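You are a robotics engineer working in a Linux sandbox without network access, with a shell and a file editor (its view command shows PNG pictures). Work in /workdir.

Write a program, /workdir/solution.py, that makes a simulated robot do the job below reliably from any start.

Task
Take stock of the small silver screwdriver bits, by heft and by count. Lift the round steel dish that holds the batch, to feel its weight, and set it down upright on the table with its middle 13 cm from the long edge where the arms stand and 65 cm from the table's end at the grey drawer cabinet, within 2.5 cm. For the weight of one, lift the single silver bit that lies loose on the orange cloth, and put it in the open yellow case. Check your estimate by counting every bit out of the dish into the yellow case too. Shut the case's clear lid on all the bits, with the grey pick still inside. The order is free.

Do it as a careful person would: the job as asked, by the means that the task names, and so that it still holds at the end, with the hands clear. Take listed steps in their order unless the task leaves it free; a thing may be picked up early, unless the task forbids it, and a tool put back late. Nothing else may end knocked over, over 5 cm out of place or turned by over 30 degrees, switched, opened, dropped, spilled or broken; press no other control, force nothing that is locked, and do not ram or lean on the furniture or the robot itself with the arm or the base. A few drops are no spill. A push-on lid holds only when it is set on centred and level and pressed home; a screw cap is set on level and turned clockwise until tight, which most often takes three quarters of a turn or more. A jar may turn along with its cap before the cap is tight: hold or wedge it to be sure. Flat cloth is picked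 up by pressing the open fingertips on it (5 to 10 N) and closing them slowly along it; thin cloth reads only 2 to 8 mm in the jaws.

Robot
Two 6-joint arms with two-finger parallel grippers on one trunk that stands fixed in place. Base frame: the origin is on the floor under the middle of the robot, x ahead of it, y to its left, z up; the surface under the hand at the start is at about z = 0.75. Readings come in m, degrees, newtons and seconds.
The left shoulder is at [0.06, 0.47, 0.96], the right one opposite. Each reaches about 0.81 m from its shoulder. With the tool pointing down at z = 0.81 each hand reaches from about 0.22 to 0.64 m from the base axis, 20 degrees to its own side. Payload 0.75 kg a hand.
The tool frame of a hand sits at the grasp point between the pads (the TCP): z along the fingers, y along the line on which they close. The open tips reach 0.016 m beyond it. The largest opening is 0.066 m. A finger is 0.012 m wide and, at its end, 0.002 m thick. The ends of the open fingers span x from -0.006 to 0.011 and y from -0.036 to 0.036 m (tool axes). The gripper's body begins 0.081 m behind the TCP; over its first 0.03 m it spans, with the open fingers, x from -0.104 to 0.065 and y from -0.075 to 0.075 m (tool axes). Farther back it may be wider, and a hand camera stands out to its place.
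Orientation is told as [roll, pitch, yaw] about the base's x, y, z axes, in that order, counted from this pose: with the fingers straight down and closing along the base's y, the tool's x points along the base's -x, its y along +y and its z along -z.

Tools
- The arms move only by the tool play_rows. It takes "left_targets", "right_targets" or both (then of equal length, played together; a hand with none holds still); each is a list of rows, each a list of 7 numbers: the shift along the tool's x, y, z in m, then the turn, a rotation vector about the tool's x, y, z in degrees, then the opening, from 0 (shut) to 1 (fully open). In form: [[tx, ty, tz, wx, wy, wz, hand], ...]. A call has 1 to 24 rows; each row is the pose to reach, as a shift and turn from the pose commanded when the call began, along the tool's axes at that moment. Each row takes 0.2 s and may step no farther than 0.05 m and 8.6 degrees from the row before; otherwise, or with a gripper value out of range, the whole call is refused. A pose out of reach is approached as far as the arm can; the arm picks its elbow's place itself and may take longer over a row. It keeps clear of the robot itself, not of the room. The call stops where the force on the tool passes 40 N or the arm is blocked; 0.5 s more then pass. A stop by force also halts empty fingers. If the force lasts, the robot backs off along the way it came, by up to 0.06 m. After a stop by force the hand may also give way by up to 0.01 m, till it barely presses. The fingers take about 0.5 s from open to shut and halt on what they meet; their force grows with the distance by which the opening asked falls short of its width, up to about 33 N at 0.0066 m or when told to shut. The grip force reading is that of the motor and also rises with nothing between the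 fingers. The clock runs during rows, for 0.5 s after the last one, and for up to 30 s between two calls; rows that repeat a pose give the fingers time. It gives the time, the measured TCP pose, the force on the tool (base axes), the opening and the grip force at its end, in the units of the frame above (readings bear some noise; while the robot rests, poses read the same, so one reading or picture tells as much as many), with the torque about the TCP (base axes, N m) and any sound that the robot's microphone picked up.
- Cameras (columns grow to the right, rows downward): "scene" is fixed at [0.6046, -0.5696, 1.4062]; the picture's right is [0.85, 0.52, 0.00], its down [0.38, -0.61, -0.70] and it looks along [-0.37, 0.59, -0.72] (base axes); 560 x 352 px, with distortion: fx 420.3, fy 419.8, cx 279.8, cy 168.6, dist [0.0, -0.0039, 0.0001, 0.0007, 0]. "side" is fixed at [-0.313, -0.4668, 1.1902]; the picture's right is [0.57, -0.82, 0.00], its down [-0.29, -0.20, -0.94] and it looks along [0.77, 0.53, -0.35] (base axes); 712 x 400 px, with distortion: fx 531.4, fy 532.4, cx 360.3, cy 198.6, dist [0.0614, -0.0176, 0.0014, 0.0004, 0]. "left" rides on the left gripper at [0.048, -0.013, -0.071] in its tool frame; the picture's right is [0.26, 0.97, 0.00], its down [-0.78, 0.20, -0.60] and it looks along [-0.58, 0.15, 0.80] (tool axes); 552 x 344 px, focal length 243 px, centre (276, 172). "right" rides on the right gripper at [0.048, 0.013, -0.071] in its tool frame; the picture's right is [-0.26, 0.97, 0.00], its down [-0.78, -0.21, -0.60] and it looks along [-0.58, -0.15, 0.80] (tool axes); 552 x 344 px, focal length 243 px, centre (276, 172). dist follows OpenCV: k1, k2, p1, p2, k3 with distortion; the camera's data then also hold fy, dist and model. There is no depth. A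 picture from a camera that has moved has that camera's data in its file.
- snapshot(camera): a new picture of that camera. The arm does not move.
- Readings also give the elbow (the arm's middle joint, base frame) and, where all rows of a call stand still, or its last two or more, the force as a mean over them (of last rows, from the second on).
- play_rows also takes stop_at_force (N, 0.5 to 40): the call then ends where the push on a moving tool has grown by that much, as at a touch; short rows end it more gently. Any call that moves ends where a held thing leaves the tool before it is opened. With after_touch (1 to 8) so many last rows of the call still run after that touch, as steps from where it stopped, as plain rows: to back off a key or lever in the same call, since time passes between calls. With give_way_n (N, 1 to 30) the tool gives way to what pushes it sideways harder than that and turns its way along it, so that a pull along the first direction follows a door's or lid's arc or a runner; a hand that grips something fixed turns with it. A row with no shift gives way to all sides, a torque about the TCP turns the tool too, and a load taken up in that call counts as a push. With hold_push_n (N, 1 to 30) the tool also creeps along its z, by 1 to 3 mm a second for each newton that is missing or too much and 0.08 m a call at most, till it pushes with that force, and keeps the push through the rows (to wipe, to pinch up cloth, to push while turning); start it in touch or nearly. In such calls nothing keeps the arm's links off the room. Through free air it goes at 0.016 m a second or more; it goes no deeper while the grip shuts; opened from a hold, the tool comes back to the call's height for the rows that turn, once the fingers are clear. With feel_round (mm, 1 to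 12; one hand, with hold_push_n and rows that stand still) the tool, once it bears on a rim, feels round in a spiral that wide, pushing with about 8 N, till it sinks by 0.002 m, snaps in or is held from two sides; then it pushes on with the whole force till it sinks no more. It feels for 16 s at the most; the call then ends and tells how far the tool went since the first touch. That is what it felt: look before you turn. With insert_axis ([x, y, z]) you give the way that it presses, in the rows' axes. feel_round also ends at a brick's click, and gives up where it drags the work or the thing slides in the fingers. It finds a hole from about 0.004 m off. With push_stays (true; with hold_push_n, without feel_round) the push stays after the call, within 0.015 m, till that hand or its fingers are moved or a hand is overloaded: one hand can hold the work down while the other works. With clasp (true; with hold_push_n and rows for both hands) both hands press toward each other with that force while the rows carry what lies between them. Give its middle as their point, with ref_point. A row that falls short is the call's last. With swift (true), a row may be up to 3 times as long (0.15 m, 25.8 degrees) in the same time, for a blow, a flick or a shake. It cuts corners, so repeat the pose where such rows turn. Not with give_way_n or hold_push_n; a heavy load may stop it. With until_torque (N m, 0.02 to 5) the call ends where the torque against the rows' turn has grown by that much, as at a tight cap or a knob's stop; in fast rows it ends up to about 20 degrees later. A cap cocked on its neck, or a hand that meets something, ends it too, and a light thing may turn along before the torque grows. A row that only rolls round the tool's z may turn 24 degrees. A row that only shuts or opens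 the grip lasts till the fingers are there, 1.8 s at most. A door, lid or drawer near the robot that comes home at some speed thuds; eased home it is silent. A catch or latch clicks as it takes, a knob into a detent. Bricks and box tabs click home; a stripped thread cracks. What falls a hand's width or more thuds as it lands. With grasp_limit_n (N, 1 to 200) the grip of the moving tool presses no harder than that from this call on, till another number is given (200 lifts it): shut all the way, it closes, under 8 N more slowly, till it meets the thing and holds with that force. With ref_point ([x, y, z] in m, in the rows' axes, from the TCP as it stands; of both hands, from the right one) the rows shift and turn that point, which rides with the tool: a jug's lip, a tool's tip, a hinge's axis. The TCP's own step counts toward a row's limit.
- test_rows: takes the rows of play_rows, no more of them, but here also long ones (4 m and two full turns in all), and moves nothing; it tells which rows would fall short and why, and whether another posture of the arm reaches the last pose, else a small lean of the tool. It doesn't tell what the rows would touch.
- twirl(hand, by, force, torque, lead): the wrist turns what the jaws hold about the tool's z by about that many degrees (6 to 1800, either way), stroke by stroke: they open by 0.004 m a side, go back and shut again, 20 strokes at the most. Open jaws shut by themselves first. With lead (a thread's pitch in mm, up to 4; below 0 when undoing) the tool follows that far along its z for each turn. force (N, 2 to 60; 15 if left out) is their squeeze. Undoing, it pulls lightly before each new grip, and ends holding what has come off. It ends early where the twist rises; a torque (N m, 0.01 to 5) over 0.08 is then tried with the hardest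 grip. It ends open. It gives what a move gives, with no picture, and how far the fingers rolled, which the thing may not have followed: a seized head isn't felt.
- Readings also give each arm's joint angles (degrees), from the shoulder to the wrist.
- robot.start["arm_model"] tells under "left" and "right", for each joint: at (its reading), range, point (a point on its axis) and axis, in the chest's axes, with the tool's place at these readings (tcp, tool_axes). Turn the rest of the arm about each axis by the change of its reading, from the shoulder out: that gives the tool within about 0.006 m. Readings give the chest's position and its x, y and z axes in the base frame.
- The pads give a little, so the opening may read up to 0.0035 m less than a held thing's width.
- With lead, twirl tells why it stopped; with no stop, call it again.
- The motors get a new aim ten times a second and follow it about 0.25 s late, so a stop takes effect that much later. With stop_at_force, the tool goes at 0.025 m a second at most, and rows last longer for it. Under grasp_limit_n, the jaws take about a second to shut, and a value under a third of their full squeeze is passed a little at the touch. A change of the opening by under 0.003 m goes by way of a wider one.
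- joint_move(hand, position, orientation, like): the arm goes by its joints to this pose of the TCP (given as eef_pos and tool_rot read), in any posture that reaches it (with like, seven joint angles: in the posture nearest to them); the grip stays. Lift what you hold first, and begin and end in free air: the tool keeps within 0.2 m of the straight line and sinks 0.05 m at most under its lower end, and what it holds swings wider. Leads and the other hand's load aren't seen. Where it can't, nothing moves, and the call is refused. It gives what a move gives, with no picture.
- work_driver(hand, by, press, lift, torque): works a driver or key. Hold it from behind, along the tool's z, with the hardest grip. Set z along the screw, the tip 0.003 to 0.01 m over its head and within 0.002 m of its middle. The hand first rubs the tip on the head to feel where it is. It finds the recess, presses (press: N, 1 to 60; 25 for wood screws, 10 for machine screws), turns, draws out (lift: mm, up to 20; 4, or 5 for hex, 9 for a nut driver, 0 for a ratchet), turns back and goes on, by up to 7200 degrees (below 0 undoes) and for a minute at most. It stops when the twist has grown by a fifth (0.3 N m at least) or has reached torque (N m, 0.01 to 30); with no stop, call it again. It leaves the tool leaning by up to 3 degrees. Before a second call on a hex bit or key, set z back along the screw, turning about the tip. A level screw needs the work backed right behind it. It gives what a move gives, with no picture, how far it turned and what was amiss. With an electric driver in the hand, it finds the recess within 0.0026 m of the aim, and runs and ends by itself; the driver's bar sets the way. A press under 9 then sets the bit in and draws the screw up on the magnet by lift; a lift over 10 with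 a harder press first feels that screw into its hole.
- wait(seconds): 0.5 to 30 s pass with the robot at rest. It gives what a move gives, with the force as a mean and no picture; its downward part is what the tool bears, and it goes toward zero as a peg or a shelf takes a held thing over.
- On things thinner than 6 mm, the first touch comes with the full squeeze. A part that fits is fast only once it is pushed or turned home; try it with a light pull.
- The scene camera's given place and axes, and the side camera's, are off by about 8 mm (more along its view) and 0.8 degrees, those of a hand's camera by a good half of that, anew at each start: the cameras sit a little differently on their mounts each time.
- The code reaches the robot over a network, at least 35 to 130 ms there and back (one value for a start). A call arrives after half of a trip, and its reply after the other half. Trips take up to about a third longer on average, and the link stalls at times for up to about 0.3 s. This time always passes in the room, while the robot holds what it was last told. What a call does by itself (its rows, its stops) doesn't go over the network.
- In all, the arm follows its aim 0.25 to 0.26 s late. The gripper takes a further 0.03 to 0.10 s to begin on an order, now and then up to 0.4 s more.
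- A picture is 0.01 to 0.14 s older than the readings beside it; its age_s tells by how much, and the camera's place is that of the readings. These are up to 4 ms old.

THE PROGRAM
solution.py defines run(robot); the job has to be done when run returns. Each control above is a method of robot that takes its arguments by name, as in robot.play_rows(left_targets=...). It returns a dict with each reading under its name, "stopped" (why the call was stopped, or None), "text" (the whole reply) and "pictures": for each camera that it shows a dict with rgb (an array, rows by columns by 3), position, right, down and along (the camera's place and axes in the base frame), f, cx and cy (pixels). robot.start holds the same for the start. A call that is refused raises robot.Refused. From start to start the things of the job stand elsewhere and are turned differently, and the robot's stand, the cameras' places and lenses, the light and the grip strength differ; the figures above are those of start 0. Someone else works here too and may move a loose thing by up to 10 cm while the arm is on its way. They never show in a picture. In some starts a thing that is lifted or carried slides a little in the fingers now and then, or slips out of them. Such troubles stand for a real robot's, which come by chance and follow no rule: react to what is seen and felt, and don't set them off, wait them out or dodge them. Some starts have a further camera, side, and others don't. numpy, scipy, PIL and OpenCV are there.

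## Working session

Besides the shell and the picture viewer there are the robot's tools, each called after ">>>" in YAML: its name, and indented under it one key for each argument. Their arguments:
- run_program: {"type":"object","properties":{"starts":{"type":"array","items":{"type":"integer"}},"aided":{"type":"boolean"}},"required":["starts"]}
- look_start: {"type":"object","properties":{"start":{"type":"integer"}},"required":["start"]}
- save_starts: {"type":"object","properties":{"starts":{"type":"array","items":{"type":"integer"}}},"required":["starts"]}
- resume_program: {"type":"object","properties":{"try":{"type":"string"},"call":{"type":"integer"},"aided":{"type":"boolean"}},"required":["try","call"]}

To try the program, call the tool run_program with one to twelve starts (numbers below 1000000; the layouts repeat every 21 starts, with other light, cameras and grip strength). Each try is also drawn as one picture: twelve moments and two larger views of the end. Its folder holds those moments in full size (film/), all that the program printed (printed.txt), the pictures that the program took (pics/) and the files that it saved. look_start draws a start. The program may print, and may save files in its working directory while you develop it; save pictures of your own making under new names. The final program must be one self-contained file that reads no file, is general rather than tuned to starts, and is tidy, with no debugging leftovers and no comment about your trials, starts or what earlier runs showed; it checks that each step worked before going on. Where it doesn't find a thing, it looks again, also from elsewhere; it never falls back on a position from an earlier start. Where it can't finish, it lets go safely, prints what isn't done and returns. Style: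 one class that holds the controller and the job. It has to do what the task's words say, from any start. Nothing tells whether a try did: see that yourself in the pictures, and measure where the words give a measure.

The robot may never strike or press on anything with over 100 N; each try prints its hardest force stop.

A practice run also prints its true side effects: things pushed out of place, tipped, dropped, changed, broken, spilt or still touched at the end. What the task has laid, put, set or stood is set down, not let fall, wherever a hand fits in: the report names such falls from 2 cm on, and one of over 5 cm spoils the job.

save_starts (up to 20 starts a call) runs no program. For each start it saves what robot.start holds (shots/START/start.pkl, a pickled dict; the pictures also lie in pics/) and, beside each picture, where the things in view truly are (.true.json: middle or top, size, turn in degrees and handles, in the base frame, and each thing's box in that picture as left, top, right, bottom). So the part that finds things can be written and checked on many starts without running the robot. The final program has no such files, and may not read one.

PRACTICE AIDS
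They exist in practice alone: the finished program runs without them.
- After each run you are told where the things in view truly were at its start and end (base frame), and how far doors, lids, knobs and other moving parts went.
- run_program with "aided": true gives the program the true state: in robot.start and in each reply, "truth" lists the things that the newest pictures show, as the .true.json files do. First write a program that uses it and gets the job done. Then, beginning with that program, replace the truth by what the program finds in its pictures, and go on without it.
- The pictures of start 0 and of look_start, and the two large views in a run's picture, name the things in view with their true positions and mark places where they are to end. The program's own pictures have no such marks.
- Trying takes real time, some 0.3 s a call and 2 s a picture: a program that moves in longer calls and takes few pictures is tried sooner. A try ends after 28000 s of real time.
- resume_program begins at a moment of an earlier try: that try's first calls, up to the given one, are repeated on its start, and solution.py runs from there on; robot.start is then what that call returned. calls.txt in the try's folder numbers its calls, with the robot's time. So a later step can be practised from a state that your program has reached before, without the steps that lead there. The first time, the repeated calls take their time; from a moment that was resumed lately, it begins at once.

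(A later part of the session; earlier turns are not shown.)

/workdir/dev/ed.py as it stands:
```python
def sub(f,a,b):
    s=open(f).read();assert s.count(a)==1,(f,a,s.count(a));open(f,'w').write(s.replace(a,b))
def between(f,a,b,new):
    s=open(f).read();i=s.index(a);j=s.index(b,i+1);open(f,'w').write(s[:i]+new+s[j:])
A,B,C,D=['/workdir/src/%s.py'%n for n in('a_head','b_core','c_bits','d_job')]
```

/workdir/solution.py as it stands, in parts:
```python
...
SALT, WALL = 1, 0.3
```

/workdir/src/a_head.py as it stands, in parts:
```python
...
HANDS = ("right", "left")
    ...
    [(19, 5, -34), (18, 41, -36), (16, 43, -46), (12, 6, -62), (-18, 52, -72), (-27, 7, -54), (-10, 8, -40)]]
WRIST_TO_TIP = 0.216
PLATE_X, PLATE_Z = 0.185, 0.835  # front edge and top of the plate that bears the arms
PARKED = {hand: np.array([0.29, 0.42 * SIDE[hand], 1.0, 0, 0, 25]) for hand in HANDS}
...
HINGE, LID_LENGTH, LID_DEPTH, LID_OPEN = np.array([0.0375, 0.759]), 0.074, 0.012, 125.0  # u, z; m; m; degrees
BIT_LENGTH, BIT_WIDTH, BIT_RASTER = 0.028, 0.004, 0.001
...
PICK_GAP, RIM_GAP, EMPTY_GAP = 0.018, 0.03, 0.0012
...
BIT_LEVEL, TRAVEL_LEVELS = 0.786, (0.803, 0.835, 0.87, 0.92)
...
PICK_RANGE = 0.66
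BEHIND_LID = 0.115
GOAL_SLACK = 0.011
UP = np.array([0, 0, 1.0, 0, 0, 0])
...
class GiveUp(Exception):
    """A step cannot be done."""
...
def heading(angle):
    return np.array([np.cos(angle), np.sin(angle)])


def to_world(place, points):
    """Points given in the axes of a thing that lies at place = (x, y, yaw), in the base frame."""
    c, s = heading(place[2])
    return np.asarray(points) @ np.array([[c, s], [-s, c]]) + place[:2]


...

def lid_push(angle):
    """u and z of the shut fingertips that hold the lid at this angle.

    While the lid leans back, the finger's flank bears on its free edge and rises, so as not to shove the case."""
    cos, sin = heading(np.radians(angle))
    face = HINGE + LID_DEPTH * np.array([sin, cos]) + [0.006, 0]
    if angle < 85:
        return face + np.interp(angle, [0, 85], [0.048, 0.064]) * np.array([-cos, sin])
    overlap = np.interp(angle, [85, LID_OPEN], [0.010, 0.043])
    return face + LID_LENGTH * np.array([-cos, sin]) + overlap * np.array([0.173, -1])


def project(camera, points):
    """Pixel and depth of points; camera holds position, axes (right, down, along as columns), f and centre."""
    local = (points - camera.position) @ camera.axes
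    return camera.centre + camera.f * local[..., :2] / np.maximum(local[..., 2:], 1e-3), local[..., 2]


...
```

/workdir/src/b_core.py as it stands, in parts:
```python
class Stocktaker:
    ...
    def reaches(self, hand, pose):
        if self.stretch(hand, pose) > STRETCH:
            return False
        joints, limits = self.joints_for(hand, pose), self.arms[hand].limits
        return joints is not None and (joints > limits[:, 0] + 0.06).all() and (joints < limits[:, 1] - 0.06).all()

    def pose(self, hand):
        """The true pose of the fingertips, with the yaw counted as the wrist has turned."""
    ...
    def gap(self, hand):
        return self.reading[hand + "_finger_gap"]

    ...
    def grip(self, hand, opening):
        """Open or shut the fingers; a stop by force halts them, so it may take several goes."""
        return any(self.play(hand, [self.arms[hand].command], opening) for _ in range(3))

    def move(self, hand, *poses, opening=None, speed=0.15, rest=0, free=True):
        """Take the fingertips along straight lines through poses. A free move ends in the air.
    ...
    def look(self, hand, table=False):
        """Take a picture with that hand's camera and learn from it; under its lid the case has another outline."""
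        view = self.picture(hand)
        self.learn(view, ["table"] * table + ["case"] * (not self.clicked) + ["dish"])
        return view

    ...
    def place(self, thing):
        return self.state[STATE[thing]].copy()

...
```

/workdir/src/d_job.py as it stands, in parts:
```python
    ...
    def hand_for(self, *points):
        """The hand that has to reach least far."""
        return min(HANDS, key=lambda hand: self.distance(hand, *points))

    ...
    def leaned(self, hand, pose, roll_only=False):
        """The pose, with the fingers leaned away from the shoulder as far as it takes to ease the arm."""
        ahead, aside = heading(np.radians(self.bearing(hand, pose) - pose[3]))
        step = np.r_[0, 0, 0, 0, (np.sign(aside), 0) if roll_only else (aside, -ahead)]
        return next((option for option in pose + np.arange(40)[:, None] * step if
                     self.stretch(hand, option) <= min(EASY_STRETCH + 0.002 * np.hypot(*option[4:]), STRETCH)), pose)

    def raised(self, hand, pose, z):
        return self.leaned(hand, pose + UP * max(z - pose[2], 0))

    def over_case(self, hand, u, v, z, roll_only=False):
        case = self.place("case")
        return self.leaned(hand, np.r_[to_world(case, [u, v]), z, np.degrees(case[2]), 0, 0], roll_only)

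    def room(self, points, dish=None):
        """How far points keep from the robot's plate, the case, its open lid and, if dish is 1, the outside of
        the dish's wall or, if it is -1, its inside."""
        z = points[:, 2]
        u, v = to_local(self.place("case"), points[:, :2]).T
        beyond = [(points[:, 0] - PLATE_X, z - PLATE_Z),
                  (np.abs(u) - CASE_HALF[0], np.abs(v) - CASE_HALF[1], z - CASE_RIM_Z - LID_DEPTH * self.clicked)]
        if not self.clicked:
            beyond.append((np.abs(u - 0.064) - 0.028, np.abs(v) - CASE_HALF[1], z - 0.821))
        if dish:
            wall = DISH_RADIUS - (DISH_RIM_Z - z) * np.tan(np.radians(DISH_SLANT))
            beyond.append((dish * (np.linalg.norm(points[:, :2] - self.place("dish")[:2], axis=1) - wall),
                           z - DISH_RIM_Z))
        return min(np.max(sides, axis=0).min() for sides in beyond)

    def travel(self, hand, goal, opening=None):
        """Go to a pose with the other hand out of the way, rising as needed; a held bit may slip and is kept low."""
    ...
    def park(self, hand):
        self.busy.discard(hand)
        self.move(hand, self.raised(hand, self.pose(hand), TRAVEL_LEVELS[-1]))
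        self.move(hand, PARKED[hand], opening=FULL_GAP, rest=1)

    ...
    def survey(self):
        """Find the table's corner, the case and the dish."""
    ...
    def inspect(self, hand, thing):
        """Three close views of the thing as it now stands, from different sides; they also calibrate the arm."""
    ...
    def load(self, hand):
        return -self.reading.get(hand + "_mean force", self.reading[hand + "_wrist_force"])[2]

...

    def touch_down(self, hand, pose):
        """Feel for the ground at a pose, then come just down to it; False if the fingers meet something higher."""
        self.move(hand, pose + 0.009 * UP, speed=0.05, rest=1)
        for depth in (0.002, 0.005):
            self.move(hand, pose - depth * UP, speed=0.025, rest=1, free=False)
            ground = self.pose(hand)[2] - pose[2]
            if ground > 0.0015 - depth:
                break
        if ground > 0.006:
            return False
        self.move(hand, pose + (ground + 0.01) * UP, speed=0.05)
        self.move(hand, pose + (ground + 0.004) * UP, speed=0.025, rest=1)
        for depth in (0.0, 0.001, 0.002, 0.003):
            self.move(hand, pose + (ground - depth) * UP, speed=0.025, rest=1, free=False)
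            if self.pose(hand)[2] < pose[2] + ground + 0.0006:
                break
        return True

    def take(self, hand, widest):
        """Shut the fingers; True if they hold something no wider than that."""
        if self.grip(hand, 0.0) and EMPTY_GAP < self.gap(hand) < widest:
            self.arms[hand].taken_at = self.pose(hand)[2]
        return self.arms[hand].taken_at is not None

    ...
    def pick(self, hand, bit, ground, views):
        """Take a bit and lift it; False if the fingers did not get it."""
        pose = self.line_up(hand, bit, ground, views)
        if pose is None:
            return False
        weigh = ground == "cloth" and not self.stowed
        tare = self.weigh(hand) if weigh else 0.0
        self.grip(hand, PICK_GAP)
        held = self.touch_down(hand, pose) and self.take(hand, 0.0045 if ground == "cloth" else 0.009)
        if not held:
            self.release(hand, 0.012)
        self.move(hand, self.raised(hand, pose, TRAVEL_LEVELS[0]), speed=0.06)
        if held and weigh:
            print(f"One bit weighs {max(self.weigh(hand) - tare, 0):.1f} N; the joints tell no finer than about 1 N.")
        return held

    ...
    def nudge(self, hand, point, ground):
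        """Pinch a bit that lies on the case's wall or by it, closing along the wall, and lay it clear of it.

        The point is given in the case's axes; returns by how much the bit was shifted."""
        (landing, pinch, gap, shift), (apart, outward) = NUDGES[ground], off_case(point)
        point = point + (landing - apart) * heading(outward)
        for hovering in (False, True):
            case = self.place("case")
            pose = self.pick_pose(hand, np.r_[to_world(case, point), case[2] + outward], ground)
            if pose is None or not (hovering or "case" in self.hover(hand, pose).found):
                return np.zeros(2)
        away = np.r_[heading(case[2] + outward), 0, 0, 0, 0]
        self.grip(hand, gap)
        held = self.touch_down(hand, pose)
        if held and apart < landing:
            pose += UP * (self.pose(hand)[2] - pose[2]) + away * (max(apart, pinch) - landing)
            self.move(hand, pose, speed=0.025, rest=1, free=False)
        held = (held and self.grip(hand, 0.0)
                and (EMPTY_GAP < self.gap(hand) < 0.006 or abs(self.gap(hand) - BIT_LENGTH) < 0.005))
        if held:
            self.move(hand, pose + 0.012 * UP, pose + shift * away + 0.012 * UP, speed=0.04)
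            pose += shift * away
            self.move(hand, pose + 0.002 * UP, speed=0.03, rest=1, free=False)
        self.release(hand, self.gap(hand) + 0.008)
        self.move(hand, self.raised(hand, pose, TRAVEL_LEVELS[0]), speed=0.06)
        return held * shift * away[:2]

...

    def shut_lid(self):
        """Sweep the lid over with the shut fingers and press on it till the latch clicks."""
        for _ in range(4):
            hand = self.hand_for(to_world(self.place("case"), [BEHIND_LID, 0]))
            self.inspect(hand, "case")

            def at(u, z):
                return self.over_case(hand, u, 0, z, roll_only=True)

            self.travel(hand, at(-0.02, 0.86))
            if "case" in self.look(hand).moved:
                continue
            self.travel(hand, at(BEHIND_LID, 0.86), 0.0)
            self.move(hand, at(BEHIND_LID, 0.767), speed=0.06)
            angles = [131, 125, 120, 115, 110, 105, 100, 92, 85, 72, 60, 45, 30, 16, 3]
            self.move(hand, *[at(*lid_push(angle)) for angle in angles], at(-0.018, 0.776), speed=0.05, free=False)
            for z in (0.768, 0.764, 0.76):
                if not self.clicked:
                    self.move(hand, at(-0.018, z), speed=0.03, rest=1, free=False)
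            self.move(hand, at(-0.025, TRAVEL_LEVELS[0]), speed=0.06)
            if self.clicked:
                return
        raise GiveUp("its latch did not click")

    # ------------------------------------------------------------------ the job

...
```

View /workdir/view/cmp13.png

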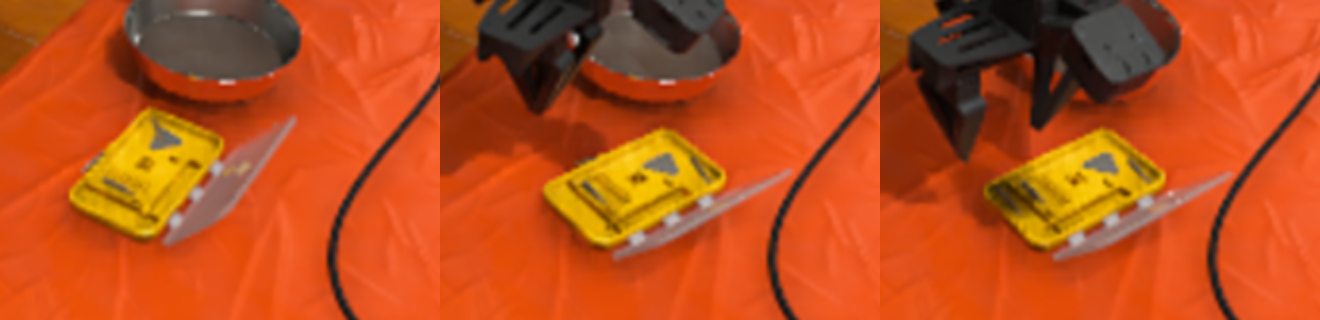

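```bash
cd /workdir && grep -n "touch_down\|lid_push\|roll_only" src/*.py dev/rim.py dev/harness.py | cut -c1-160; python3 - <<'EOF'
exec(open('dev/ed.py').read())
between(D,'''    def touch_down(self, hand, pose):''','''    def take(self, hand, widest):''','''    def touch_down(self, hand, pose):
        """Feel for the ground at a pose, then come just down to it.

        Returns the pose that does so, or None if the fingers meet something higher."""
        self.move(hand, pose + 0.009 * UP, speed=0.05, rest=1)
        for depth in (0.002, 0.005):
            self.move(hand, pose - depth * UP, speed=0.025, rest=1, free=False)
            ground = self.pose(hand)[2] - pose[2]
            if ground > 0.0015 - depth:
                break
        if ground > 0.006:
            return None
        self.move(hand, pose + (ground + 0.01) * UP, speed=0.05)
        self.move(hand, pose + (ground + 0.004) * UP, speed=0.025, rest=1)
        for depth in (0.0, 0.001, 0.002, 0.003):
            self.move(hand, pose + (ground - depth) * UP, speed=0.025, rest=1, free=False)
            if self.pose(hand)[2] < pose[2] + ground + 0.0006:
                break
        return pose + (ground - depth) * UP

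''')
sub(D,'''held = self.touch_down(hand, pose) and self.take(''','''held = self.touch_down(hand, pose) is not None and self.take(''')
between(D,'''        held = self.touch_down(hand, pose)
        if held and apart''','''        if held:
            self.move(hand, pose + 0.012''','''        landed = self.touch_down(hand, pose)
        if landed is not None:
            slide = away * (np.clip(apart, pinch, landing) - landing)
            pose += slide
            self.move(hand, landed + slide, speed=0.025, rest=1, free=False)
            for opening in np.linspace(gap, 0, round(gap / 0.004) + 1)[1:]:  # a bit that swings round kicks the case
                self.grip(hand, opening)
        held = EMPTY_GAP < self.gap(hand) < 0.006 or abs(self.gap(hand) - BIT_LENGTH) < 0.005
''')
between(A,'''def lid_push(angle):''','''def project(camera''','''def lid_push(angle, slope):
    """u and z of the shut fingertips that hold the lid at this angle; slope is that of the finger's flank.

    While the lid leans back, the flank bears on its free edge and rises, so as not to shove the case."""
    cos, sin = heading(np.radians(angle))
    face = HINGE + LID_DEPTH * np.array([sin, cos]) + [0.006, 0]
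    if angle < 85:
        return face + np.interp(angle, [0, 85], [0.048, 0.064]) * np.array([-cos, sin])
    overlap = np.interp(angle, [85, LID_OPEN], [0.010, 0.043])
    return face + LID_LENGTH * np.array([-cos, sin]) + overlap * np.array([slope, -1])


''')
EOF
sed -n '/def shut_lid/,/did not click/p' src/d_job.py >/dev/null; grep -n "lid" runs/027_start2/out.txt | sed -E 's/count_out\///' | cut -c1-170 | tail -12
```

```text
src/a_head.py:170:def lid_push(angle):
src/d_job.py:19:    def leaned(self, hand, pose, roll_only=False):
src/d_job.py:22:        step = np.r_[0, 0, 0, 0, (np.sign(aside), 0) if roll_only else (aside, -ahead)]
src/d_job.py:29:    def over_case(self, hand, u, v, z, roll_only=False):
src/d_job.py:31:        return self.leaned(hand, np.r_[to_world(case, [u, v]), z, np.degrees(case[2]), 0, 0], roll_only)
src/d_job.py:137:    def touch_down(self, hand, pose):
src/d_job.py:236:        held = self.touch_down(hand, pose) and self.take(hand, 0.0045 if ground == "cloth" else 0.009)
src/d_job.py:279:        held = self.touch_down(hand, pose)
src/d_job.py:472:                return self.over_case(hand, u, 0, z, roll_only=True)
src/d_job.py:480:            self.move(hand, *[at(*lid_push(angle)) for angle in angles], at(-0.018, 0.776), speed=0.05, free=False)
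297:271 shut_lid/inspect/look_at/travel l t 461.0 to [364.2, 110.6, 865.0] [-101.0, 0.0, 0.0] err [-1.2, 5.6, -3.1] gap 0.066 Fz -1.9  
298:272 shut_lid/inspect/look_at l LOOK  case [351.6, 41.5] 1.9 T[354.0, 41.0] 
299:273 shut_lid/inspect/look_at/travel l t 464.2 to [312.2, 99.4, 850.0] [-56.0, 0.0, 0.0] err [1.9, -2.0, -2.6] gap 0.066 Fz -2.0  
300:274 shut_lid/inspect/look_at l LOOK  case [351.4, 41.7] 1.9 T[354.0, 41.0] dish [323.5, 207.2] T[328.0, 206.0] 
301:275 shut_lid/inspect/look_at/travel l t 467.5 to [282.5, 54.9, 845.0] [-11.0, 0.0, 0.0] err [-0.0, -2.0, 2.4] gap 0.066 Fz 0.3  
302:276 shut_lid/inspect/look_at l LOOK  case [351.1, 41.9] 1.9 T[354.0, 41.0] 
303:277 shut_lid/travel l t 469.5 to [331.1, 41.2, 860.0] [2.0, 0.0, 0.0] err [1.1, -1.3, -0.2] gap 0.066 Fz -2.3  
304:278 shut_lid l LOOK  case [350.8, 42.0] 1.9 T[354.0, 41.0] dish [323.5, 207.1] T[328.0, 206.0] 
305:279 shut_lid/travel l t 474.0 to [465.8, 46.2, 860.0] [2.0, -11.0, 0.0] err [-2.8, 1.9, 0.3] gap 0.0 Fz -2.5  
306:280 shut_lid l t 476.2 to [465.8, 46.2, 767.0] [2.0, -8.0, 0.0] err [3.4, -0.9, -1.1] gap 0.0 Fz 4.4  
307:282 shut_lid l t 483.0 to [332.8, 41.8, 776.0] [2.0, 0.0, 0.0] err [-0.7, 2.4, -3.7] gap 0.0 Fz -5.7  click
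308:283 shut_lid l t 484.1 to [325.8, 41.6, 803.0] [2.0, 0.0, 0.0] err [-3.0, 3.4, -4.8] gap 0.0 Fz -6.6  
```

```bash
cd /workdir && python3 - <<'EOF'
exec(open('dev/ed.py').read())
between(D,'''    def over_case(self, hand, u, v, z, roll_only=False):''','''    def room(self''','''    def over_case(self, hand, u, v, z, pitch=None):
        """A pose in the case's axes; where a pitch is given, only the roll is left to ease the arm."""
        case = self.place("case")
        return self.leaned(hand, np.r_[to_world(case, [u, v]), z, np.degrees(case[2]), 0, pitch or 0], pitch is not None)

''')
between(D,'''    def shut_lid(self):''','''    # ------------------------------------------------------------------ the job''','''    def lid_poses(self, hand):
        """Poses above the back of the open lid, behind it and along its way; the fingers lean only to reach that far."""
        for lean in (0, 10, 20, 30):
            slope = np.tan(np.radians(FINGER_TAPER + lean))
            sweep = [lid_push(angle, slope) for angle in LID_SWEEP]
            behind = sweep[0][0] + 0.0065
            poses = [self.over_case(hand, u, 0, z, -lean) for u, z in [(behind, 0.86), (behind, 0.767), *sweep]]
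            if all(self.reaches(hand, pose) for pose in poses):
                return poses
        raise GiveUp("it is out of reach")

    def shut_lid(self):
        """Sweep the lid over with the shut fingers and press on it till the latch clicks."""
        for _ in range(4):
            hand = self.hand_for(to_world(self.place("case"), [HINGE[0] + LID_LENGTH, 0]))
            self.inspect(hand, "case")
            self.travel(hand, self.over_case(hand, -0.02, 0, 0.86))
            if "case" in self.look(hand).moved:
                continue
            above, behind, *sweep = self.lid_poses(hand)
            self.travel(hand, above, 0.0)
            self.move(hand, behind, speed=0.06)
            self.move(hand, *sweep, self.over_case(hand, -0.018, 0, 0.776), speed=0.05, free=False)
            for z in (0.768, 0.764, 0.76):
                if not self.clicked:
                    self.move(hand, self.over_case(hand, -0.018, 0, z), speed=0.03, rest=1, free=False)
            self.move(hand, self.over_case(hand, -0.025, 0, TRAVEL_LEVELS[0]), speed=0.06)
            if self.clicked:
                return
        raise GiveUp("its latch did not click")

''')
sub(A,'''BEHIND_LID = 0.115
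''','''LID_SWEEP = (131, 125, 120, 115, 110, 105, 100, 92, 85, 72, 60, 45, 30, 16, 3)
''')
sub(A,'''WRIST_TO_TIP = 0.216
''','''FINGER_TAPER = 9.8  # of the flank on the side of the hand's camera
WRIST_TO_TIP = 0.216
''')
EOF
grep -n "BEHIND_LID" src/*.py dev/*.py | head; awk 'length>120{print FILENAME": "FNR": "length}' src/*.py
cat > dev/far.py <<'EOF'

# ---- development harness: drag the case far out and turn it, then run the program afresh ----
def disturbed(R, P):
    C = Stocktaker
    seed = int(abs(sum(R.start['left_eef_pos']) * 1e4 + sum(R.start['right_tool_rot']) * 1e3 + R.start['left_wrist_force'][0] * 70)); rng = np.random.default_rng(seed + SALT)
    J = C(R); J.survey()
    while True:
        d = heading(rng.uniform(0, 7)) * rng.uniform(*DIST)
        if DX[0] < d[0] < DX[1] and DY[0] < d[1] < DY[1]: break
    yaw = rng.uniform(-YAW, YAW)
    print('HARNESS', (d * 1e3).round(), round(yaw)); P('HARNESS', d, yaw)
    h = J.hand_for(J.place('case')); J.inspect(h, 'case')
    J.travel(h, J.over_case(h, -0.005, -0.039, 0.79), 0.014); J.look(h)
    J.move(h, J.over_case(h, -0.005, -0.039, 0.7555), speed=.03, free=False); J.grip(h, 0)
    c = J.place('case'); c2 = c + np.r_[d, np.radians(yaw)]
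    for k in np.linspace(0, 1, 3)[1:]:
        p = J.pose(h); cc = c + k * (c2 - c)
        q = np.r_[to_world(cc, [-0.005, -0.039]), 0.7565, np.degrees(cc[2]), p[4:]]
        if not J.reaches(h, q): break
        J.move(h, q, speed=.04, free=False)
    p = J.pose(h); J.grip(h, 0.012); J.move(h, J.raised(h, p, 0.8), speed=0.06)
    for h in list(J.busy): J.park(h)
    R.start = {**R.start, **J.reading, 'pictures': {h: R.snapshot(camera=h)['pictures'][h] for h in HANDS}}
    P('HARNESS done', len(R.log))
    K = C(R)
    for h in HANDS:
        for a in ('command', 'slip', 'lag'): setattr(K.arms[h], a, getattr(J.arms[h], a))
    return K
EOF
python3 - <<'EOF'
import sys,pickle,numpy as np
g={};exec(''.join(open('/workdir/src/'+n).read() for n in('a_head.py','b_core.py','c_bits.py','d_job.py')),g)
L=pickle.load(open('/workdir/runs/027_start2/log.pkl','rb'))
class R: start=L[0][2]; Refused=Exception
J=g['Stocktaker'](R)
for yaw in (-25,0,25):
  print('yaw',yaw)
  for x in (0.35,0.40,0.43,0.46,0.50):
    row=[]
    for y in (-0.15,-0.1,-0.06,-0.03,0,0.04,0.09,0.14):
        J.state[g['STATE']['case']]=x,y,np.radians(yaw)
        h=J.hand_for(g['to_world'](J.place('case'),[0.111,0]))
        try: p=J.lid_poses(h); row.append('%s%3d/%3d'%(h[0],-p[0][5],p[0][4]))
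        except g['GiveUp']: row.append('   --   ')
    print(x,' '.join(row))
EOF
```

```text
src/d_job.py: 32: 121
src/d_job.py: 471: 121
yaw -25
0.35 r  0/  0 r  0/  0 r  0/  0 r  0/  4 r  0/  7 r  0/ 13 l  0/-14 l  0/ -3
0.4 r  0/  0 r  0/  2 r  0/  7 r  0/ 10 r  0/ 14 r  0/ 19 l 10/-14 l  0/-16
0.43 r  0/  2 r  0/  7 r  0/ 11 r  0/ 15 r  0/ 18 r  0/ 25 l 20/ -6 l 10/-12
0.46 r  0/  7 r  0/ 12 r  0/ 16 r  0/ 19 r  0/ 24 r  0/ 32 l 30/ -5 l 20/  0
0.5 r  0/ 15 r  0/ 19 r  0/ 25 r  0/ 30 r  0/ 35    --       --    l 30/ -6
yaw 0
0.35 r  0/  0 r  0/  3 r  0/  9 r  0/ 13 r  0/ 17 l  0/-12 l  0/ -4 l  0/  0
0.4 r  0/  5 r  0/ 12 r  0/ 17 r  0/ 23 r  0/ 30 l  0/-20 l  0/-13 l  0/ -6
0.43 r  0/ 11 r  0/ 17 r  0/ 26 r 10/ 23 r 10/ 31 l  0/-31 l  0/-19 l  0/-12
0.46 r  0/ 18 r  0/ 28 r 10/ 26 r 20/ 24    --    l 10/-31 l  0/-31 l  0/-19
0.5 r 10/ 21 r 20/ 21    --       --       --       --    l 20/-24 l 10/-24
yaw 25
0.35 r  0/  1 r  0/ 12 r  0/ 20 l  0/-11 l  0/ -7 l  0/ -2 l  0/  0 l  0/  0
0.4 r  0/ 14 r  0/ 36 r 10/ 28 l  0/-18 l  0/-14 l  0/ -9 l  0/ -4 l  0/  0
0.43 r 10/  9 r 10/ 30 r 20/ 25 l  0/-23 l  0/-18 l  0/-14 l  0/ -8 l  0/ -3
0.46 r 10/ 36 r 20/ 27    --    l  0/-30 l  0/-24 l  0/-18 l  0/-13 l  0/ -8
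0.5 r 30/  0    --       --       --    l  0/-35 l  0/-28 l  0/-20 l  0/-15
```

```bash
cd /workdir && python3 - <<'EOF'
exec(open('dev/ed.py').read())
sub(D,'''        case = self.place("case")
        return self.leaned(hand, np.r_[to_world(case, [u, v]), z, np.degrees(case[2]), 0, pitch or 0], pitch is not None)
''','''        case = self.place("case")
        pose = np.r_[to_world(case, [u, v]), z, np.degrees(case[2]), 0, pitch or 0]
        return self.leaned(hand, pose, roll_only=pitch is not None)
''')
sub(D,'''"""Poses above the back of the open lid, behind it and along its way; the fingers lean only to reach that far."""''','''"""Poses over the back of the open lid, behind it and along its way; the fingers lean only to reach them."""''')
EOF
(cat src/*.py dev/wrap.py dev/far.py; echo "SALT, DIST, DX, DY, YAW = 1, (0.05, 0.09), (0.045, 0.09), (-0.04, 0.015), 20") > solution.py; python3 -c "import ast;ast.parse(open('/workdir/solution.py').read())"
```

```text
(no output)
```

>>> run_program:
  starts: [0,1,3,4]
  aided: true

```text
start 0: the program ran to its end; ended at 384 s after 213 calls; force stops 0; side effects: bit case was pushed out of place; picture: runs/028_start0/film.png
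truly, at the start (base frame, m): steel parts dish middle [0.38, -0.25, 0.771], turned -90.0 degrees; orange work table top [0.69, 0.372, 0.75], turned -90.0 degrees; driver bit middle [0.316, -0.03, 0.752], turned -90.0 degrees; yellow bit case middle [0.399, -0.06, 0.756], turned -90.0 degrees; driver bit middle [0.396, -0.235, 0.766], turned -90.0 degrees; driver bit middle [0.366, -0.265, 0.766], turned -90.0 degrees; bit case lid middle [0.465, -0.06, 0.786], turned to 125.3 degrees (shut 0.0, open 180.0); plastic opening pick middle [0.393, -0.019, 0.755], turned -90.0 degrees; blue parts tray middle [0.62, -0.27, 0.759], turned -87.0 degrees
truly, at the end (base frame, m): steel parts dish middle [0.376, 0.102, 0.771], turned -101.0 degrees; orange work table top [0.69, 0.372, 0.75], turned -90.0 degrees; driver bit middle [0.458, -0.087, 0.756], turned -165.0 degrees; yellow bit case middle [0.461, -0.06, 0.756], turned -74.0 degrees; driver bit middle [0.49, -0.107, 0.756], turned -162.0 degrees; driver bit middle [0.463, -0.111, 0.756], turned -164.0 degrees; bit case lid middle [0.462, -0.059, 0.766], turned to -0.0 degrees (shut 0.0, open 180.0); dryer heat switch middle [0.599, 0.487, 0.798], slid to -0.0 (shut 0.0, open 0.009); dryer power switch middle [0.626, 0.483, 0.808], slid to -0.0 (shut 0.0, open 0.009); blue parts tray middle [0.62, -0.27, 0.759], turned -87.0 degrees; dusting brush middle [0.644, -0.47, 0.754], turned -6.0 degrees; hair dryer middle [0.645, 0.531, 0.792], turned -99.0 degrees
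truly, parts that move: bit case lid turns from 0 (shut) to 180 (open) degrees: 125.3 at the start, 0 to 125.8 on the way, -0 at the end; dryer heat switch slides from 0 (shut) to 9 (open) mm: -0 at the start, -0 to -0 on the way, -0 at the end; socket box switch turns from -12 (shut) to 12 (open) degrees: 12 at the start, 12 to 12 on the way, 12 at the end; dryer power switch slides from 0 (shut) to 9 (open) mm: -0 at the start, -0 to -0 on the way, -0 at the end
HARNESS [63.  3.] 17
One bit weighs 0.0 N; the joints tell no finer than about 1 N.
The dish with its batch weighs about 3.6 N.
By count the batch is 2 bits; 3 bits in all are seen in the case.
giveup: it is out of reach

start 1: the program ran to its end; ended at 326 s after 182 calls; force stops 0; side effects: none; picture: runs/028_start1/film.png
truly, at the start (base frame, m): steel parts dish middle [0.38, -0.15, 0.771], turned -90.0 degrees; driver bit middle [0.316, 0.07, 0.752], turned -90.0 degrees; yellow bit case middle [0.399, 0.04, 0.756], turned -90.0 degrees; driver bit middle [0.396, -0.135, 0.766], turned -90.0 degrees; driver bit middle [0.366, -0.165, 0.766], turned -90.0 degrees; bit case lid middle [0.465, 0.04, 0.786], turned to 125.3 degrees (shut 0.0, open 180.0); plastic opening pick middle [0.393, 0.081, 0.755], turned -90.0 degrees; blue parts tray middle [0.62, -0.17, 0.759], turned -87.0 degrees; hair dryer cord middle [0.626, 0.208, 0.756]
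truly, at the end (base frame, m): steel parts dish middle [0.373, 0.199, 0.771], turned -83.0 degrees; driver bit middle [0.413, 0.004, 0.756], turned 7.0 degrees; yellow bit case middle [0.418, 0.032, 0.756], turned -82.0 degrees; driver bit middle [0.416, -0.015, 0.756], turned 8.0 degrees; driver bit middle [0.443, -0.018, 0.756], turned 7.0 degrees; bit case lid middle [0.419, 0.033, 0.766], turned to 0.1 degrees (shut 0.0, open 180.0); dusting brush middle [0.644, -0.37, 0.754], turned -6.0 degrees; plastic opening pick middle [0.408, 0.078, 0.755], turned -86.0 degrees
truly, parts that move: bit case lid turns from 0 (shut) to 180 (open) degrees: 125.3 at the start, 0.1 to 126 on the way, 0.1 at the end; dryer heat switch slides from 0 (shut) to 9 (open) mm: -0 at the start, -0 to -0 on the way, -0 at the end; socket box switch turns from -12 (shut) to 12 (open) degrees: 12 at the start, 12 to 12 on the way, 12 at the end
HARNESS [ 52. -21.] 9
One bit weighs 0.1 N; the joints tell no finer than about 1 N.
The dish with its batch weighs about 2.7 N.
By count the batch is 2 bits; 3 bits in all are seen in the case.

start 3: the program ran to its end; ended at 374 s after 216 calls; force stops 0; side effects: bit case was pushed out of place; picture: runs/028_start3/film.png
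truly, at the start (base frame, m): steel parts dish middle [0.38, -0.25, 0.771], turned -90.0 degrees; driver bit middle [0.316, -0.03, 0.752], turned -90.0 degrees; yellow bit case middle [0.399, -0.06, 0.756], turned -90.0 degrees; driver bit middle [0.396, -0.235, 0.766], turned -90.0 degrees; driver bit middle [0.366, -0.265, 0.766], turned -90.0 degrees; bit case lid middle [0.465, -0.06, 0.786], turned to 125.3 degrees (shut 0.0, open 180.0); plastic opening pick middle [0.393, -0.019, 0.755], turned -90.0 degrees; blue parts tray middle [0.62, -0.27, 0.759], turned -87.0 degrees; dusting brush middle [0.644, -0.469, 0.754], turned -6.0 degrees; hair dryer cord middle [0.626, 0.108, 0.756]
truly, at the end (base frame, m): steel parts dish middle [0.375, 0.104, 0.771], turned -97.0 degrees; driver bit middle [0.46, -0.079, 0.756], turned 167.0 degrees; yellow bit case middle [0.479, -0.055, 0.756], turned -100.0 degrees; driver bit middle [0.456, -0.104, 0.756], turned 170.0 degrees; driver bit middle [0.485, -0.11, 0.756], turned 170.0 degrees; bit case lid middle [0.48, -0.055, 0.766], turned to 0.0 degrees (shut 0.0, open 180.0); hair dryer middle [0.645, 0.531, 0.792], turned -99.0 degrees; dusting brush middle [0.644, -0.469, 0.754], turned -6.0 degrees; blue parts tray middle [0.62, -0.27, 0.759], turned -87.0 degrees
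truly, parts that move: bit case lid turns from 0 (shut) to 180 (open) degrees: 125.3 at the start, 0 to 125.9 on the way, 0 at the end; dryer heat switch slides from 0 (shut) to 9 (open) mm: -0 at the start, -0 to -0 on the way, -0 at the end; socket box switch turns from -12 (shut) to 12 (open) degrees: 12 at the start, 12 to 12 on the way, 12 at the end
HARNESS [87.  5.] -10
One bit weighs 0.0 N; the joints tell no finer than about 1 N.
The dish with its batch weighs about 3.5 N.
By count the batch is 2 bits; 3 bits in all are seen in the case.

start 4: the program ran to its end; ended at 305 s after 185 calls; force stops 0; side effects: bit case was pushed out of place; picture: runs/028_start4/film.png
truly, at the start (base frame, m): steel parts dish middle [0.38, -0.1, 0.771], turned -90.0 degrees; driver bit middle [0.316, 0.12, 0.752], turned -90.0 degrees; yellow bit case middle [0.399, 0.09, 0.756], turned -90.0 degrees; driver bit middle [0.396, -0.085, 0.766], turned -90.0 degrees; driver bit middle [0.366, -0.115, 0.766], turned -90.0 degrees; bit case lid middle [0.465, 0.09, 0.786], turned to 125.3 degrees (shut 0.0, open 180.0); plastic opening pick middle [0.393, 0.131, 0.755], turned -90.0 degrees; hair dryer cord middle [0.626, 0.258, 0.756]
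truly, at the end (base frame, m): steel parts dish middle [0.377, 0.25, 0.771], turned -84.0 degrees; driver bit middle [0.436, 0.067, 0.756], turned -14.0 degrees; yellow bit case middle [0.452, 0.09, 0.756], turned -103.0 degrees; driver bit middle [0.43, 0.047, 0.756], turned -11.0 degrees; driver bit middle [0.457, 0.039, 0.756], turned -15.0 degrees; bit case lid middle [0.452, 0.09, 0.766], turned to 0.0 degrees (shut 0.0, open 180.0); plastic opening pick middle [0.457, 0.133, 0.755], turned -103.0 degrees; hair dryer cord middle [0.626, 0.258, 0.756]
truly, parts that move: bit case lid turns from 0 (shut) to 180 (open) degrees: 125.3 at the start, 0 to 126 on the way, 0 at the end; socket box switch turns from -12 (shut) to 12 (open) degrees: 12 at the start, 12 to 12 on the way, 12 at the end; dryer heat switch slides from 0 (shut) to 9 (open) mm: -0 at the start, -0 to -0 on the way, -0 at the end
HARNESS [72.  4.] -18
One bit weighs 0.0 N; the joints tell no finer than about 1 N.
The dish with its batch weighs about 2.9 N.
By count the batch is 2 bits; 3 bits in all are seen in the case.
```

```bash
cd /workdir && (cat src/*.py dev/wrap.py dev/rim.py; echo "SALT, WALL = 2, 0.6") > solution.py; python3 -c "import ast;ast.parse(open('/workdir/solution.py').read())"; grep -n "check_case\|BITS.*case" runs/027_start0/out.txt | grep BITS | cut -c1-250 | tail -3
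```

```text
146:   BITS count_out/ferry/check_case [(-11.0, -28.0, 0, 0.55)] T [[392.0, -88.0, 756.0], [362.0, -29.0, 752.0], [368.0, -265.0, 766.0]]
176:   BITS count_out/ferry/check_case [(-11.0, -27.0, 0, 0.55)] T [[392.0, -88.0, 756.0], [362.0, -29.0, 752.0], [398.0, -10.0, 757.0]]
243:   BITS count_out/fetch_from_cloth/ferry/check_case [(-12.0, -51.0, 0, 0.6), (-11.0, -28.0, 0, 0.56)] T [[396.0, -88.0, 756.0], [396.0, -110.0, 756.0], [403.0, -9.0, 757.0]]
```

>>> run_program:
  starts: [0,4,5,10,13,14]
  aided: true

```text
start 0: the program ran to its end; ended at 918 s after 553 calls; force stops 0; side effects: none; picture: runs/029_start0/film.png
truly, at the start (base frame, m): steel parts dish middle [0.38, -0.25, 0.771], turned -90.0 degrees; orange work table top [0.69, 0.372, 0.75], turned -90.0 degrees; driver bit middle [0.316, -0.03, 0.752], turned -90.0 degrees; yellow bit case middle [0.399, -0.06, 0.756], turned -90.0 degrees; driver bit middle [0.396, -0.235, 0.766], turned -90.0 degrees; driver bit middle [0.366, -0.265, 0.766], turned -90.0 degrees; bit case lid middle [0.465, -0.06, 0.786], turned to 125.3 degrees (shut 0.0, open 180.0); plastic opening pick middle [0.393, -0.019, 0.755], turned -90.0 degrees; blue parts tray middle [0.62, -0.27, 0.759], turned -87.0 degrees
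truly, at the end (base frame, m): steel parts dish middle [0.371, 0.101, 0.771], turned -99.0 degrees; orange work table top [0.69, 0.372, 0.75], turned -90.0 degrees; driver bit middle [0.393, -0.088, 0.756], turned -3.0 degrees; yellow bit case middle [0.408, -0.06, 0.756], turned -93.0 degrees; driver bit middle [0.391, -0.081, 0.756], turned 174.0 degrees; driver bit middle [0.389, -0.11, 0.756], turned 177.0 degrees; bit case lid middle [0.409, -0.06, 0.766], turned to 0.1 degrees (shut 0.0, open 180.0); dryer heat switch middle [0.599, 0.487, 0.798], slid to -0.0 (shut 0.0, open 0.009); blue parts tray middle [0.62, -0.27, 0.759], turned -87.0 degrees; dusting brush middle [0.644, -0.47, 0.754], turned -6.0 degrees; hair dryer middle [0.645, 0.531, 0.792], turned -99.0 degrees
truly, parts that move: bit case lid turns from 0 (shut) to 180 (open) degrees: 125.3 at the start, 0.1 to 130.2 on the way, 0.1 at the end; dryer heat switch slides from 0 (shut) to 9 (open) mm: -0 at the start, -0 to -0 on the way, -0 at the end; socket box switch turns from -12 (shut) to 12 (open) degrees: 12 at the start, 12 to 12 on the way, 12 at the end
One bit weighs 0.2 N; the joints tell no finer than about 1 N.
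slipped at 40 stow_loose_bit/fetch_from_cloth/ferry
One bit weighs 1.0 N; the joints tell no finer than about 1 N.
The dish with its batch weighs about 2.6 N.
slipped at 361 count_out/ferry
slipped at 411 count_out/ferry
By count the batch is 2 bits; 3 bits in all are seen in the case.

start 4: the program ran to its end; ended at 509 s after 312 calls; force stops 0; side effects: none; picture: runs/029_start4/film.png
truly, at the start (base frame, m): steel parts dish middle [0.38, -0.1, 0.771], turned -90.0 degrees; driver bit middle [0.316, 0.12, 0.752], turned -90.0 degrees; yellow bit case middle [0.399, 0.09, 0.756], turned -90.0 degrees; driver bit middle [0.396, -0.085, 0.766], turned -90.0 degrees; driver bit middle [0.366, -0.115, 0.766], turned -90.0 degrees; bit case lid middle [0.465, 0.09, 0.786], turned to 125.3 degrees (shut 0.0, open 180.0); plastic opening pick middle [0.393, 0.131, 0.755], turned -90.0 degrees; hair dryer cord middle [0.626, 0.258, 0.756]
truly, at the end (base frame, m): steel parts dish middle [0.374, 0.253, 0.771], turned -82.0 degrees; driver bit middle [0.391, 0.056, 0.756], turned 12.0 degrees; yellow bit case middle [0.4, 0.085, 0.756], turned -89.0 degrees; driver bit middle [0.393, 0.035, 0.756], turned 1.0 degrees; driver bit middle [0.378, 0.055, 0.76], turned -123.0 degrees; bit case lid middle [0.401, 0.085, 0.766], turned to 0.0 degrees (shut 0.0, open 180.0); plastic opening pick middle [0.394, 0.127, 0.755], turned -89.0 degrees; hair dryer cord middle [0.626, 0.258, 0.756]
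truly, parts that move: bit case lid turns from 0 (shut) to 180 (open) degrees: 125.3 at the start, 0 to 126.8 on the way, 0 at the end; socket box switch turns from -12 (shut) to 12 (open) degrees: 12 at the start, 12 to 12 on the way, 12 at the end; silver laptop lid turns from 0 (shut) to 130 (open) degrees: -0 at the start, -0 to -0 on the way, -0 at the end
One bit weighs 0.0 N; the joints tell no finer than about 1 N.
slipped at 38 stow_loose_bit/fetch_from_cloth/ferry
One bit weighs 0.2 N; the joints tell no finer than about 1 N.
The dish with its batch weighs about 2.7 N.
slipped at 138 count_out/ferry
slipped at 164 count_out/ferry
By count the batch is 2 bits; 3 bits in all are seen in the case.

start 5: the program ran to its end; ended at 406 s after 239 calls; force stops 0; side effects: none; picture: runs/029_start5/film.png
truly, at the start (base frame, m): steel parts dish middle [0.33, -0.15, 0.771], turned -90.0 degrees; driver bit middle [0.266, 0.07, 0.752], turned -90.0 degrees; yellow bit case middle [0.349, 0.04, 0.756], turned -90.0 degrees; driver bit middle [0.346, -0.135, 0.766], turned -90.0 degrees; driver bit middle [0.316, -0.165, 0.766], turned -90.0 degrees; bit case lid middle [0.415, 0.04, 0.786], turned to 125.3 degrees (shut 0.0, open 180.0); plastic opening pick middle [0.343, 0.081, 0.755], turned -90.0 degrees; hair dryer cord middle [0.576, 0.208, 0.756]; blue parts tray middle [0.57, -0.17, 0.759], turned -87.0 degrees; dusting brush middle [0.594, -0.369, 0.754], turned -6.0 degrees
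truly, at the end (base frame, m): steel parts dish middle [0.325, 0.196, 0.771], turned -87.0 degrees; driver bit middle [0.334, 0.097, 0.756], turned -2.0 degrees; yellow bit case middle [0.348, 0.039, 0.756], turned -90.0 degrees; driver bit middle [0.33, 0.074, 0.756], turned -59.0 degrees; driver bit middle [0.325, 0.008, 0.759], turned -124.0 degrees; bit case lid middle [0.349, 0.039, 0.766], turned to 0.1 degrees (shut 0.0, open 180.0); dusting brush middle [0.594, -0.369, 0.754], turned -6.0 degrees; plastic opening pick middle [0.343, 0.081, 0.755], turned -87.0 degrees; hair dryer cord middle [0.576, 0.208, 0.756]; hair dryer middle [0.595, 0.631, 0.792], turned -99.0 degrees
truly, parts that move: bit case lid turns from 0 (shut) to 180 (open) degrees: 125.3 at the start, 0.1 to 126 on the way, 0.1 at the end; dryer power switch slides from 0 (shut) to 9 (open) mm: -0 at the start, -0 to -0 on the way, -0 at the end; dryer heat switch slides from 0 (shut) to 9 (open) mm: -0 at the start, -0 to -0 on the way, -0 at the end; silver laptop lid turns from 0 (shut) to 130 (open) degrees: -0 at the start, -0 to -0 on the way, -0 at the end; socket box switch turns from -12 (shut) to 12 (open) degrees: 12 at the start, 12 to 12 on the way, 12 at the end
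One bit weighs 0.3 N; the joints tell no finer than about 1 N.
slipped at 43 stow_loose_bit/fetch_from_cloth/ferry
The dish with its batch weighs about 2.5 N.
slipped at 108 count_out/ferry
slipped at 160 count_out/ferry
By count the batch is 2 bits; 3 bits in all are seen in the case.

start 10: the program ran to its end; ended at 595 s after 377 calls; force stops 0; side effects: none; picture: runs/029_start10/film.png
truly, at the start (base frame, m): steel parts dish middle [0.33, -0.1, 0.771], turned -90.0 degrees; driver bit middle [0.266, 0.12, 0.752], turned -90.0 degrees; yellow bit case middle [0.349, 0.09, 0.756], turned -90.0 degrees; driver bit middle [0.346, -0.085, 0.766], turned -90.0 degrees; driver bit middle [0.316, -0.115, 0.766], turned -90.0 degrees; bit case lid middle [0.415, 0.09, 0.786], turned to 125.3 degrees (shut 0.0, open 180.0); plastic opening pick middle [0.343, 0.131, 0.755], turned -90.0 degrees; blue parts tray middle [0.57, -0.12, 0.759], turned -87.0 degrees; hair dryer cord middle [0.576, 0.258, 0.756]; dusting brush middle [0.594, -0.319, 0.754], turned -6.0 degrees
truly, at the end (base frame, m): steel parts dish middle [0.325, 0.248, 0.771], turned -81.0 degrees; orange work table top [0.64, 0.522, 0.75], turned -90.0 degrees; driver bit middle [0.346, 0.049, 0.756], turned 0.0 degrees; yellow bit case middle [0.355, 0.073, 0.756], turned -90.0 degrees; driver bit middle [0.342, 0.022, 0.756], turned -179.0 degrees; driver bit middle [0.327, 0.05, 0.756], turned -80.0 degrees; bit case lid middle [0.356, 0.073, 0.766], turned to 0.1 degrees (shut 0.0, open 180.0); plastic opening pick middle [0.346, 0.118, 0.755], turned -90.0 degrees; hair dryer cord middle [0.576, 0.258, 0.756]; dusting brush middle [0.594, -0.319, 0.754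], turned -6.0 degrees
truly, parts that move: bit case lid turns from 0 (shut) to 180 (open) degrees: 125.3 at the start, 0.1 to 128.5 on the way, 0.1 at the end; dryer heat switch slides from 0 (shut) to 9 (open) mm: -0 at the start, -0 to -0 on the way, -0 at the end; socket box switch turns from -12 (shut) to 12 (open) degrees: 12 at the start, 12 to 12 on the way, 12 at the end
One bit weighs 0.0 N; the joints tell no finer than about 1 N.
slipped at 40 stow_loose_bit/fetch_from_cloth/ferry
One bit weighs 0.0 N; the joints tell no finer than about 1 N.
The dish with its batch weighs about 2.6 N.
slipped at 144 count_out/ferry
slipped at 171 count_out/ferry
By count the batch is 2 bits; 3 bits in all are seen in the case.

start 13: the program ran to its end; ended at 507 s after 320 calls; force stops 0; side effects: none; picture: runs/029_start13/film.png
truly, at the start (base frame, m): steel parts dish middle [0.38, -0.15, 0.771], turned -90.0 degrees; orange work table top [0.69, 0.472, 0.75], turned -90.0 degrees; driver bit middle [0.316, 0.07, 0.752], turned -90.0 degrees; yellow bit case middle [0.399, 0.04, 0.756], turned -90.0 degrees; driver bit middle [0.396, -0.135, 0.766], turned -90.0 degrees; driver bit middle [0.366, -0.165, 0.766], turned -90.0 degrees; bit case lid middle [0.465, 0.04, 0.786], turned to 125.3 degrees (shut 0.0, open 180.0); plastic opening pick middle [0.393, 0.081, 0.755], turned -90.0 degrees; hair dryer cord middle [0.626, 0.208, 0.756]; blue parts tray middle [0.62, -0.17, 0.759], turned -87.0 degrees
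truly, at the end (base frame, m): steel parts dish middle [0.376, 0.194, 0.771], turned -82.0 degrees; orange work table top [0.69, 0.472, 0.75], turned -90.0 degrees; driver bit middle [0.387, 0.005, 0.756], turned 15.0 degrees; yellow bit case middle [0.396, 0.037, 0.756], turned -89.0 degrees; driver bit middle [0.38, 0.035, 0.756], turned 13.0 degrees; driver bit middle [0.389, -0.012, 0.756], turned 0.0 degrees; bit case lid middle [0.397, 0.037, 0.766], turned to 0.0 degrees (shut 0.0, open 180.0); dryer heat switch middle [0.599, 0.587, 0.798], slid to -0.0 (shut 0.0, open 0.009); dryer power switch middle [0.626, 0.583, 0.808], slid to -0.0 (shut 0.0, open 0.009); plastic opening pick middle [0.389, 0.079, 0.755], turned -89.0 degrees; dusting brush middle [0.644, -0.37, 0.754], turned -6.0 degrees
truly, parts that move: bit case lid turns from 0 (shut) to 180 (open) degrees: 125.3 at the start, 0 to 126.1 on the way, 0 at the end; dryer heat switch slides from 0 (shut) to 9 (open) mm: -0 at the start, -0 to -0 on the way, -0 at the end; dryer power switch slides from 0 (shut) to 9 (open) mm: -0 at the start, -0 to -0 on the way, -0 at the end; socket box switch turns from -12 (shut) to 12 (open) degrees: 12 at the start, 12 to 12 on the way, 12 at the end
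One bit weighs 0.8 N; the joints tell no finer than about 1 N.
slipped at 39 stow_loose_bit/fetch_from_cloth/ferry
One bit weighs 0.4 N; the joints tell no finer than about 1 N.
The dish with its batch weighs about 3.4 N.
slipped at 141 count_out/ferry
slipped at 167 count_out/ferry
By count the batch is 2 bits; 3 bits in all are seen in the case.

start 14: the program ran to its end; ended at 1645 s after 845 calls; force stops 0; side effects: none; picture: runs/029_start14/film.png
truly, at the start (base frame, m): steel parts dish middle [0.33, -0.25, 0.771], turned -90.0 degrees; orange work table top [0.64, 0.373, 0.75], turned -90.0 degrees; driver bit middle [0.266, -0.03, 0.752], turned -90.0 degrees; yellow bit case middle [0.349, -0.06, 0.756], turned -90.0 degrees; driver bit middle [0.346, -0.235, 0.766], turned -90.0 degrees; driver bit middle [0.316, -0.265, 0.766], turned -90.0 degrees; bit case lid middle [0.415, -0.06, 0.786], turned to 125.3 degrees (shut 0.0, open 180.0); plastic opening pick middle [0.343, -0.019, 0.755], turned -90.0 degrees; hair dryer cord middle [0.576, 0.108, 0.756]; blue parts tray middle [0.57, -0.27, 0.759], turned -87.0 degrees; dusting brush middle [0.594, -0.469, 0.754], turned -6.0 degrees; spare memory module middle [0.73, -0.39, 0.752], turned -102.0 degrees
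truly, at the end (base frame, m): steel parts dish middle [0.325, 0.102, 0.771], turned -99.0 degrees; orange work table top [0.64, 0.373, 0.75], turned -90.0 degrees; driver bit middle [0.341, -0.166, 0.752], turned -14.0 degrees; yellow bit case middle [0.353, -0.057, 0.756], turned -90.0 degrees; driver bit middle [0.343, -0.086, 0.756], turned 179.0 degrees; driver bit middle [0.353, -0.005, 0.757], turned -150.0 degrees; bit case lid middle [0.354, -0.057, 0.766], turned to 0.0 degrees (shut 0.0, open 180.0); dryer heat switch middle [0.549, 0.487, 0.798], slid to -0.0 (shut 0.0, open 0.009); blue parts tray middle [0.57, -0.27, 0.759], turned -87.0 degrees; dusting brush middle [0.594, -0.469, 0.754], turned -6.0 degrees; hair dryer middle [0.595, 0.531, 0.792], turned -99.0 degrees
truly, parts that move: bit case lid turns from 0 (shut) to 180 (open) degrees: 125.3 at the start, 0 to 126.9 on the way, 0 at the end; dryer heat switch slides from 0 (shut) to 9 (open) mm: -0 at the start, -0 to -0 on the way, -0 at the end; dryer power switch slides from 0 (shut) to 9 (open) mm: -0 at the start, -0 to -0 on the way, -0 at the end; socket box switch turns from -12 (shut) to 12 (open) degrees: 12 at the start, 12 to 12 on the way, 12 at the end; silver laptop lid turns from 0 (shut) to 130 (open) degrees: -0 at the start, -0 to -0 on the way, -0 at the end; tweezers leg turns from 0 (shut) to 5 (open) degrees: -0 at the start, -0 to -0 on the way, -0 at the end
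One bit weighs 0.1 N; the joints tell no finer than about 1 N.
slipped at 37 stow_loose_bit/fetch_from_cloth/ferry
giveup: it was not found or not held
Not done: putting the loose bit in the case (it was not found or not held).
giveup: it was not found or not held
The dish with its batch weighs about 2.6 N.
slipped at 606 count_out/ferry
slipped at 632 count_out/ferry
One bit weighs 0.0 N; the joints tell no finer than about 1 N.
By count the batch is 2 bits; 1 bits in all are seen in the case.
Not done: 1 of the bits could not be found again.
```

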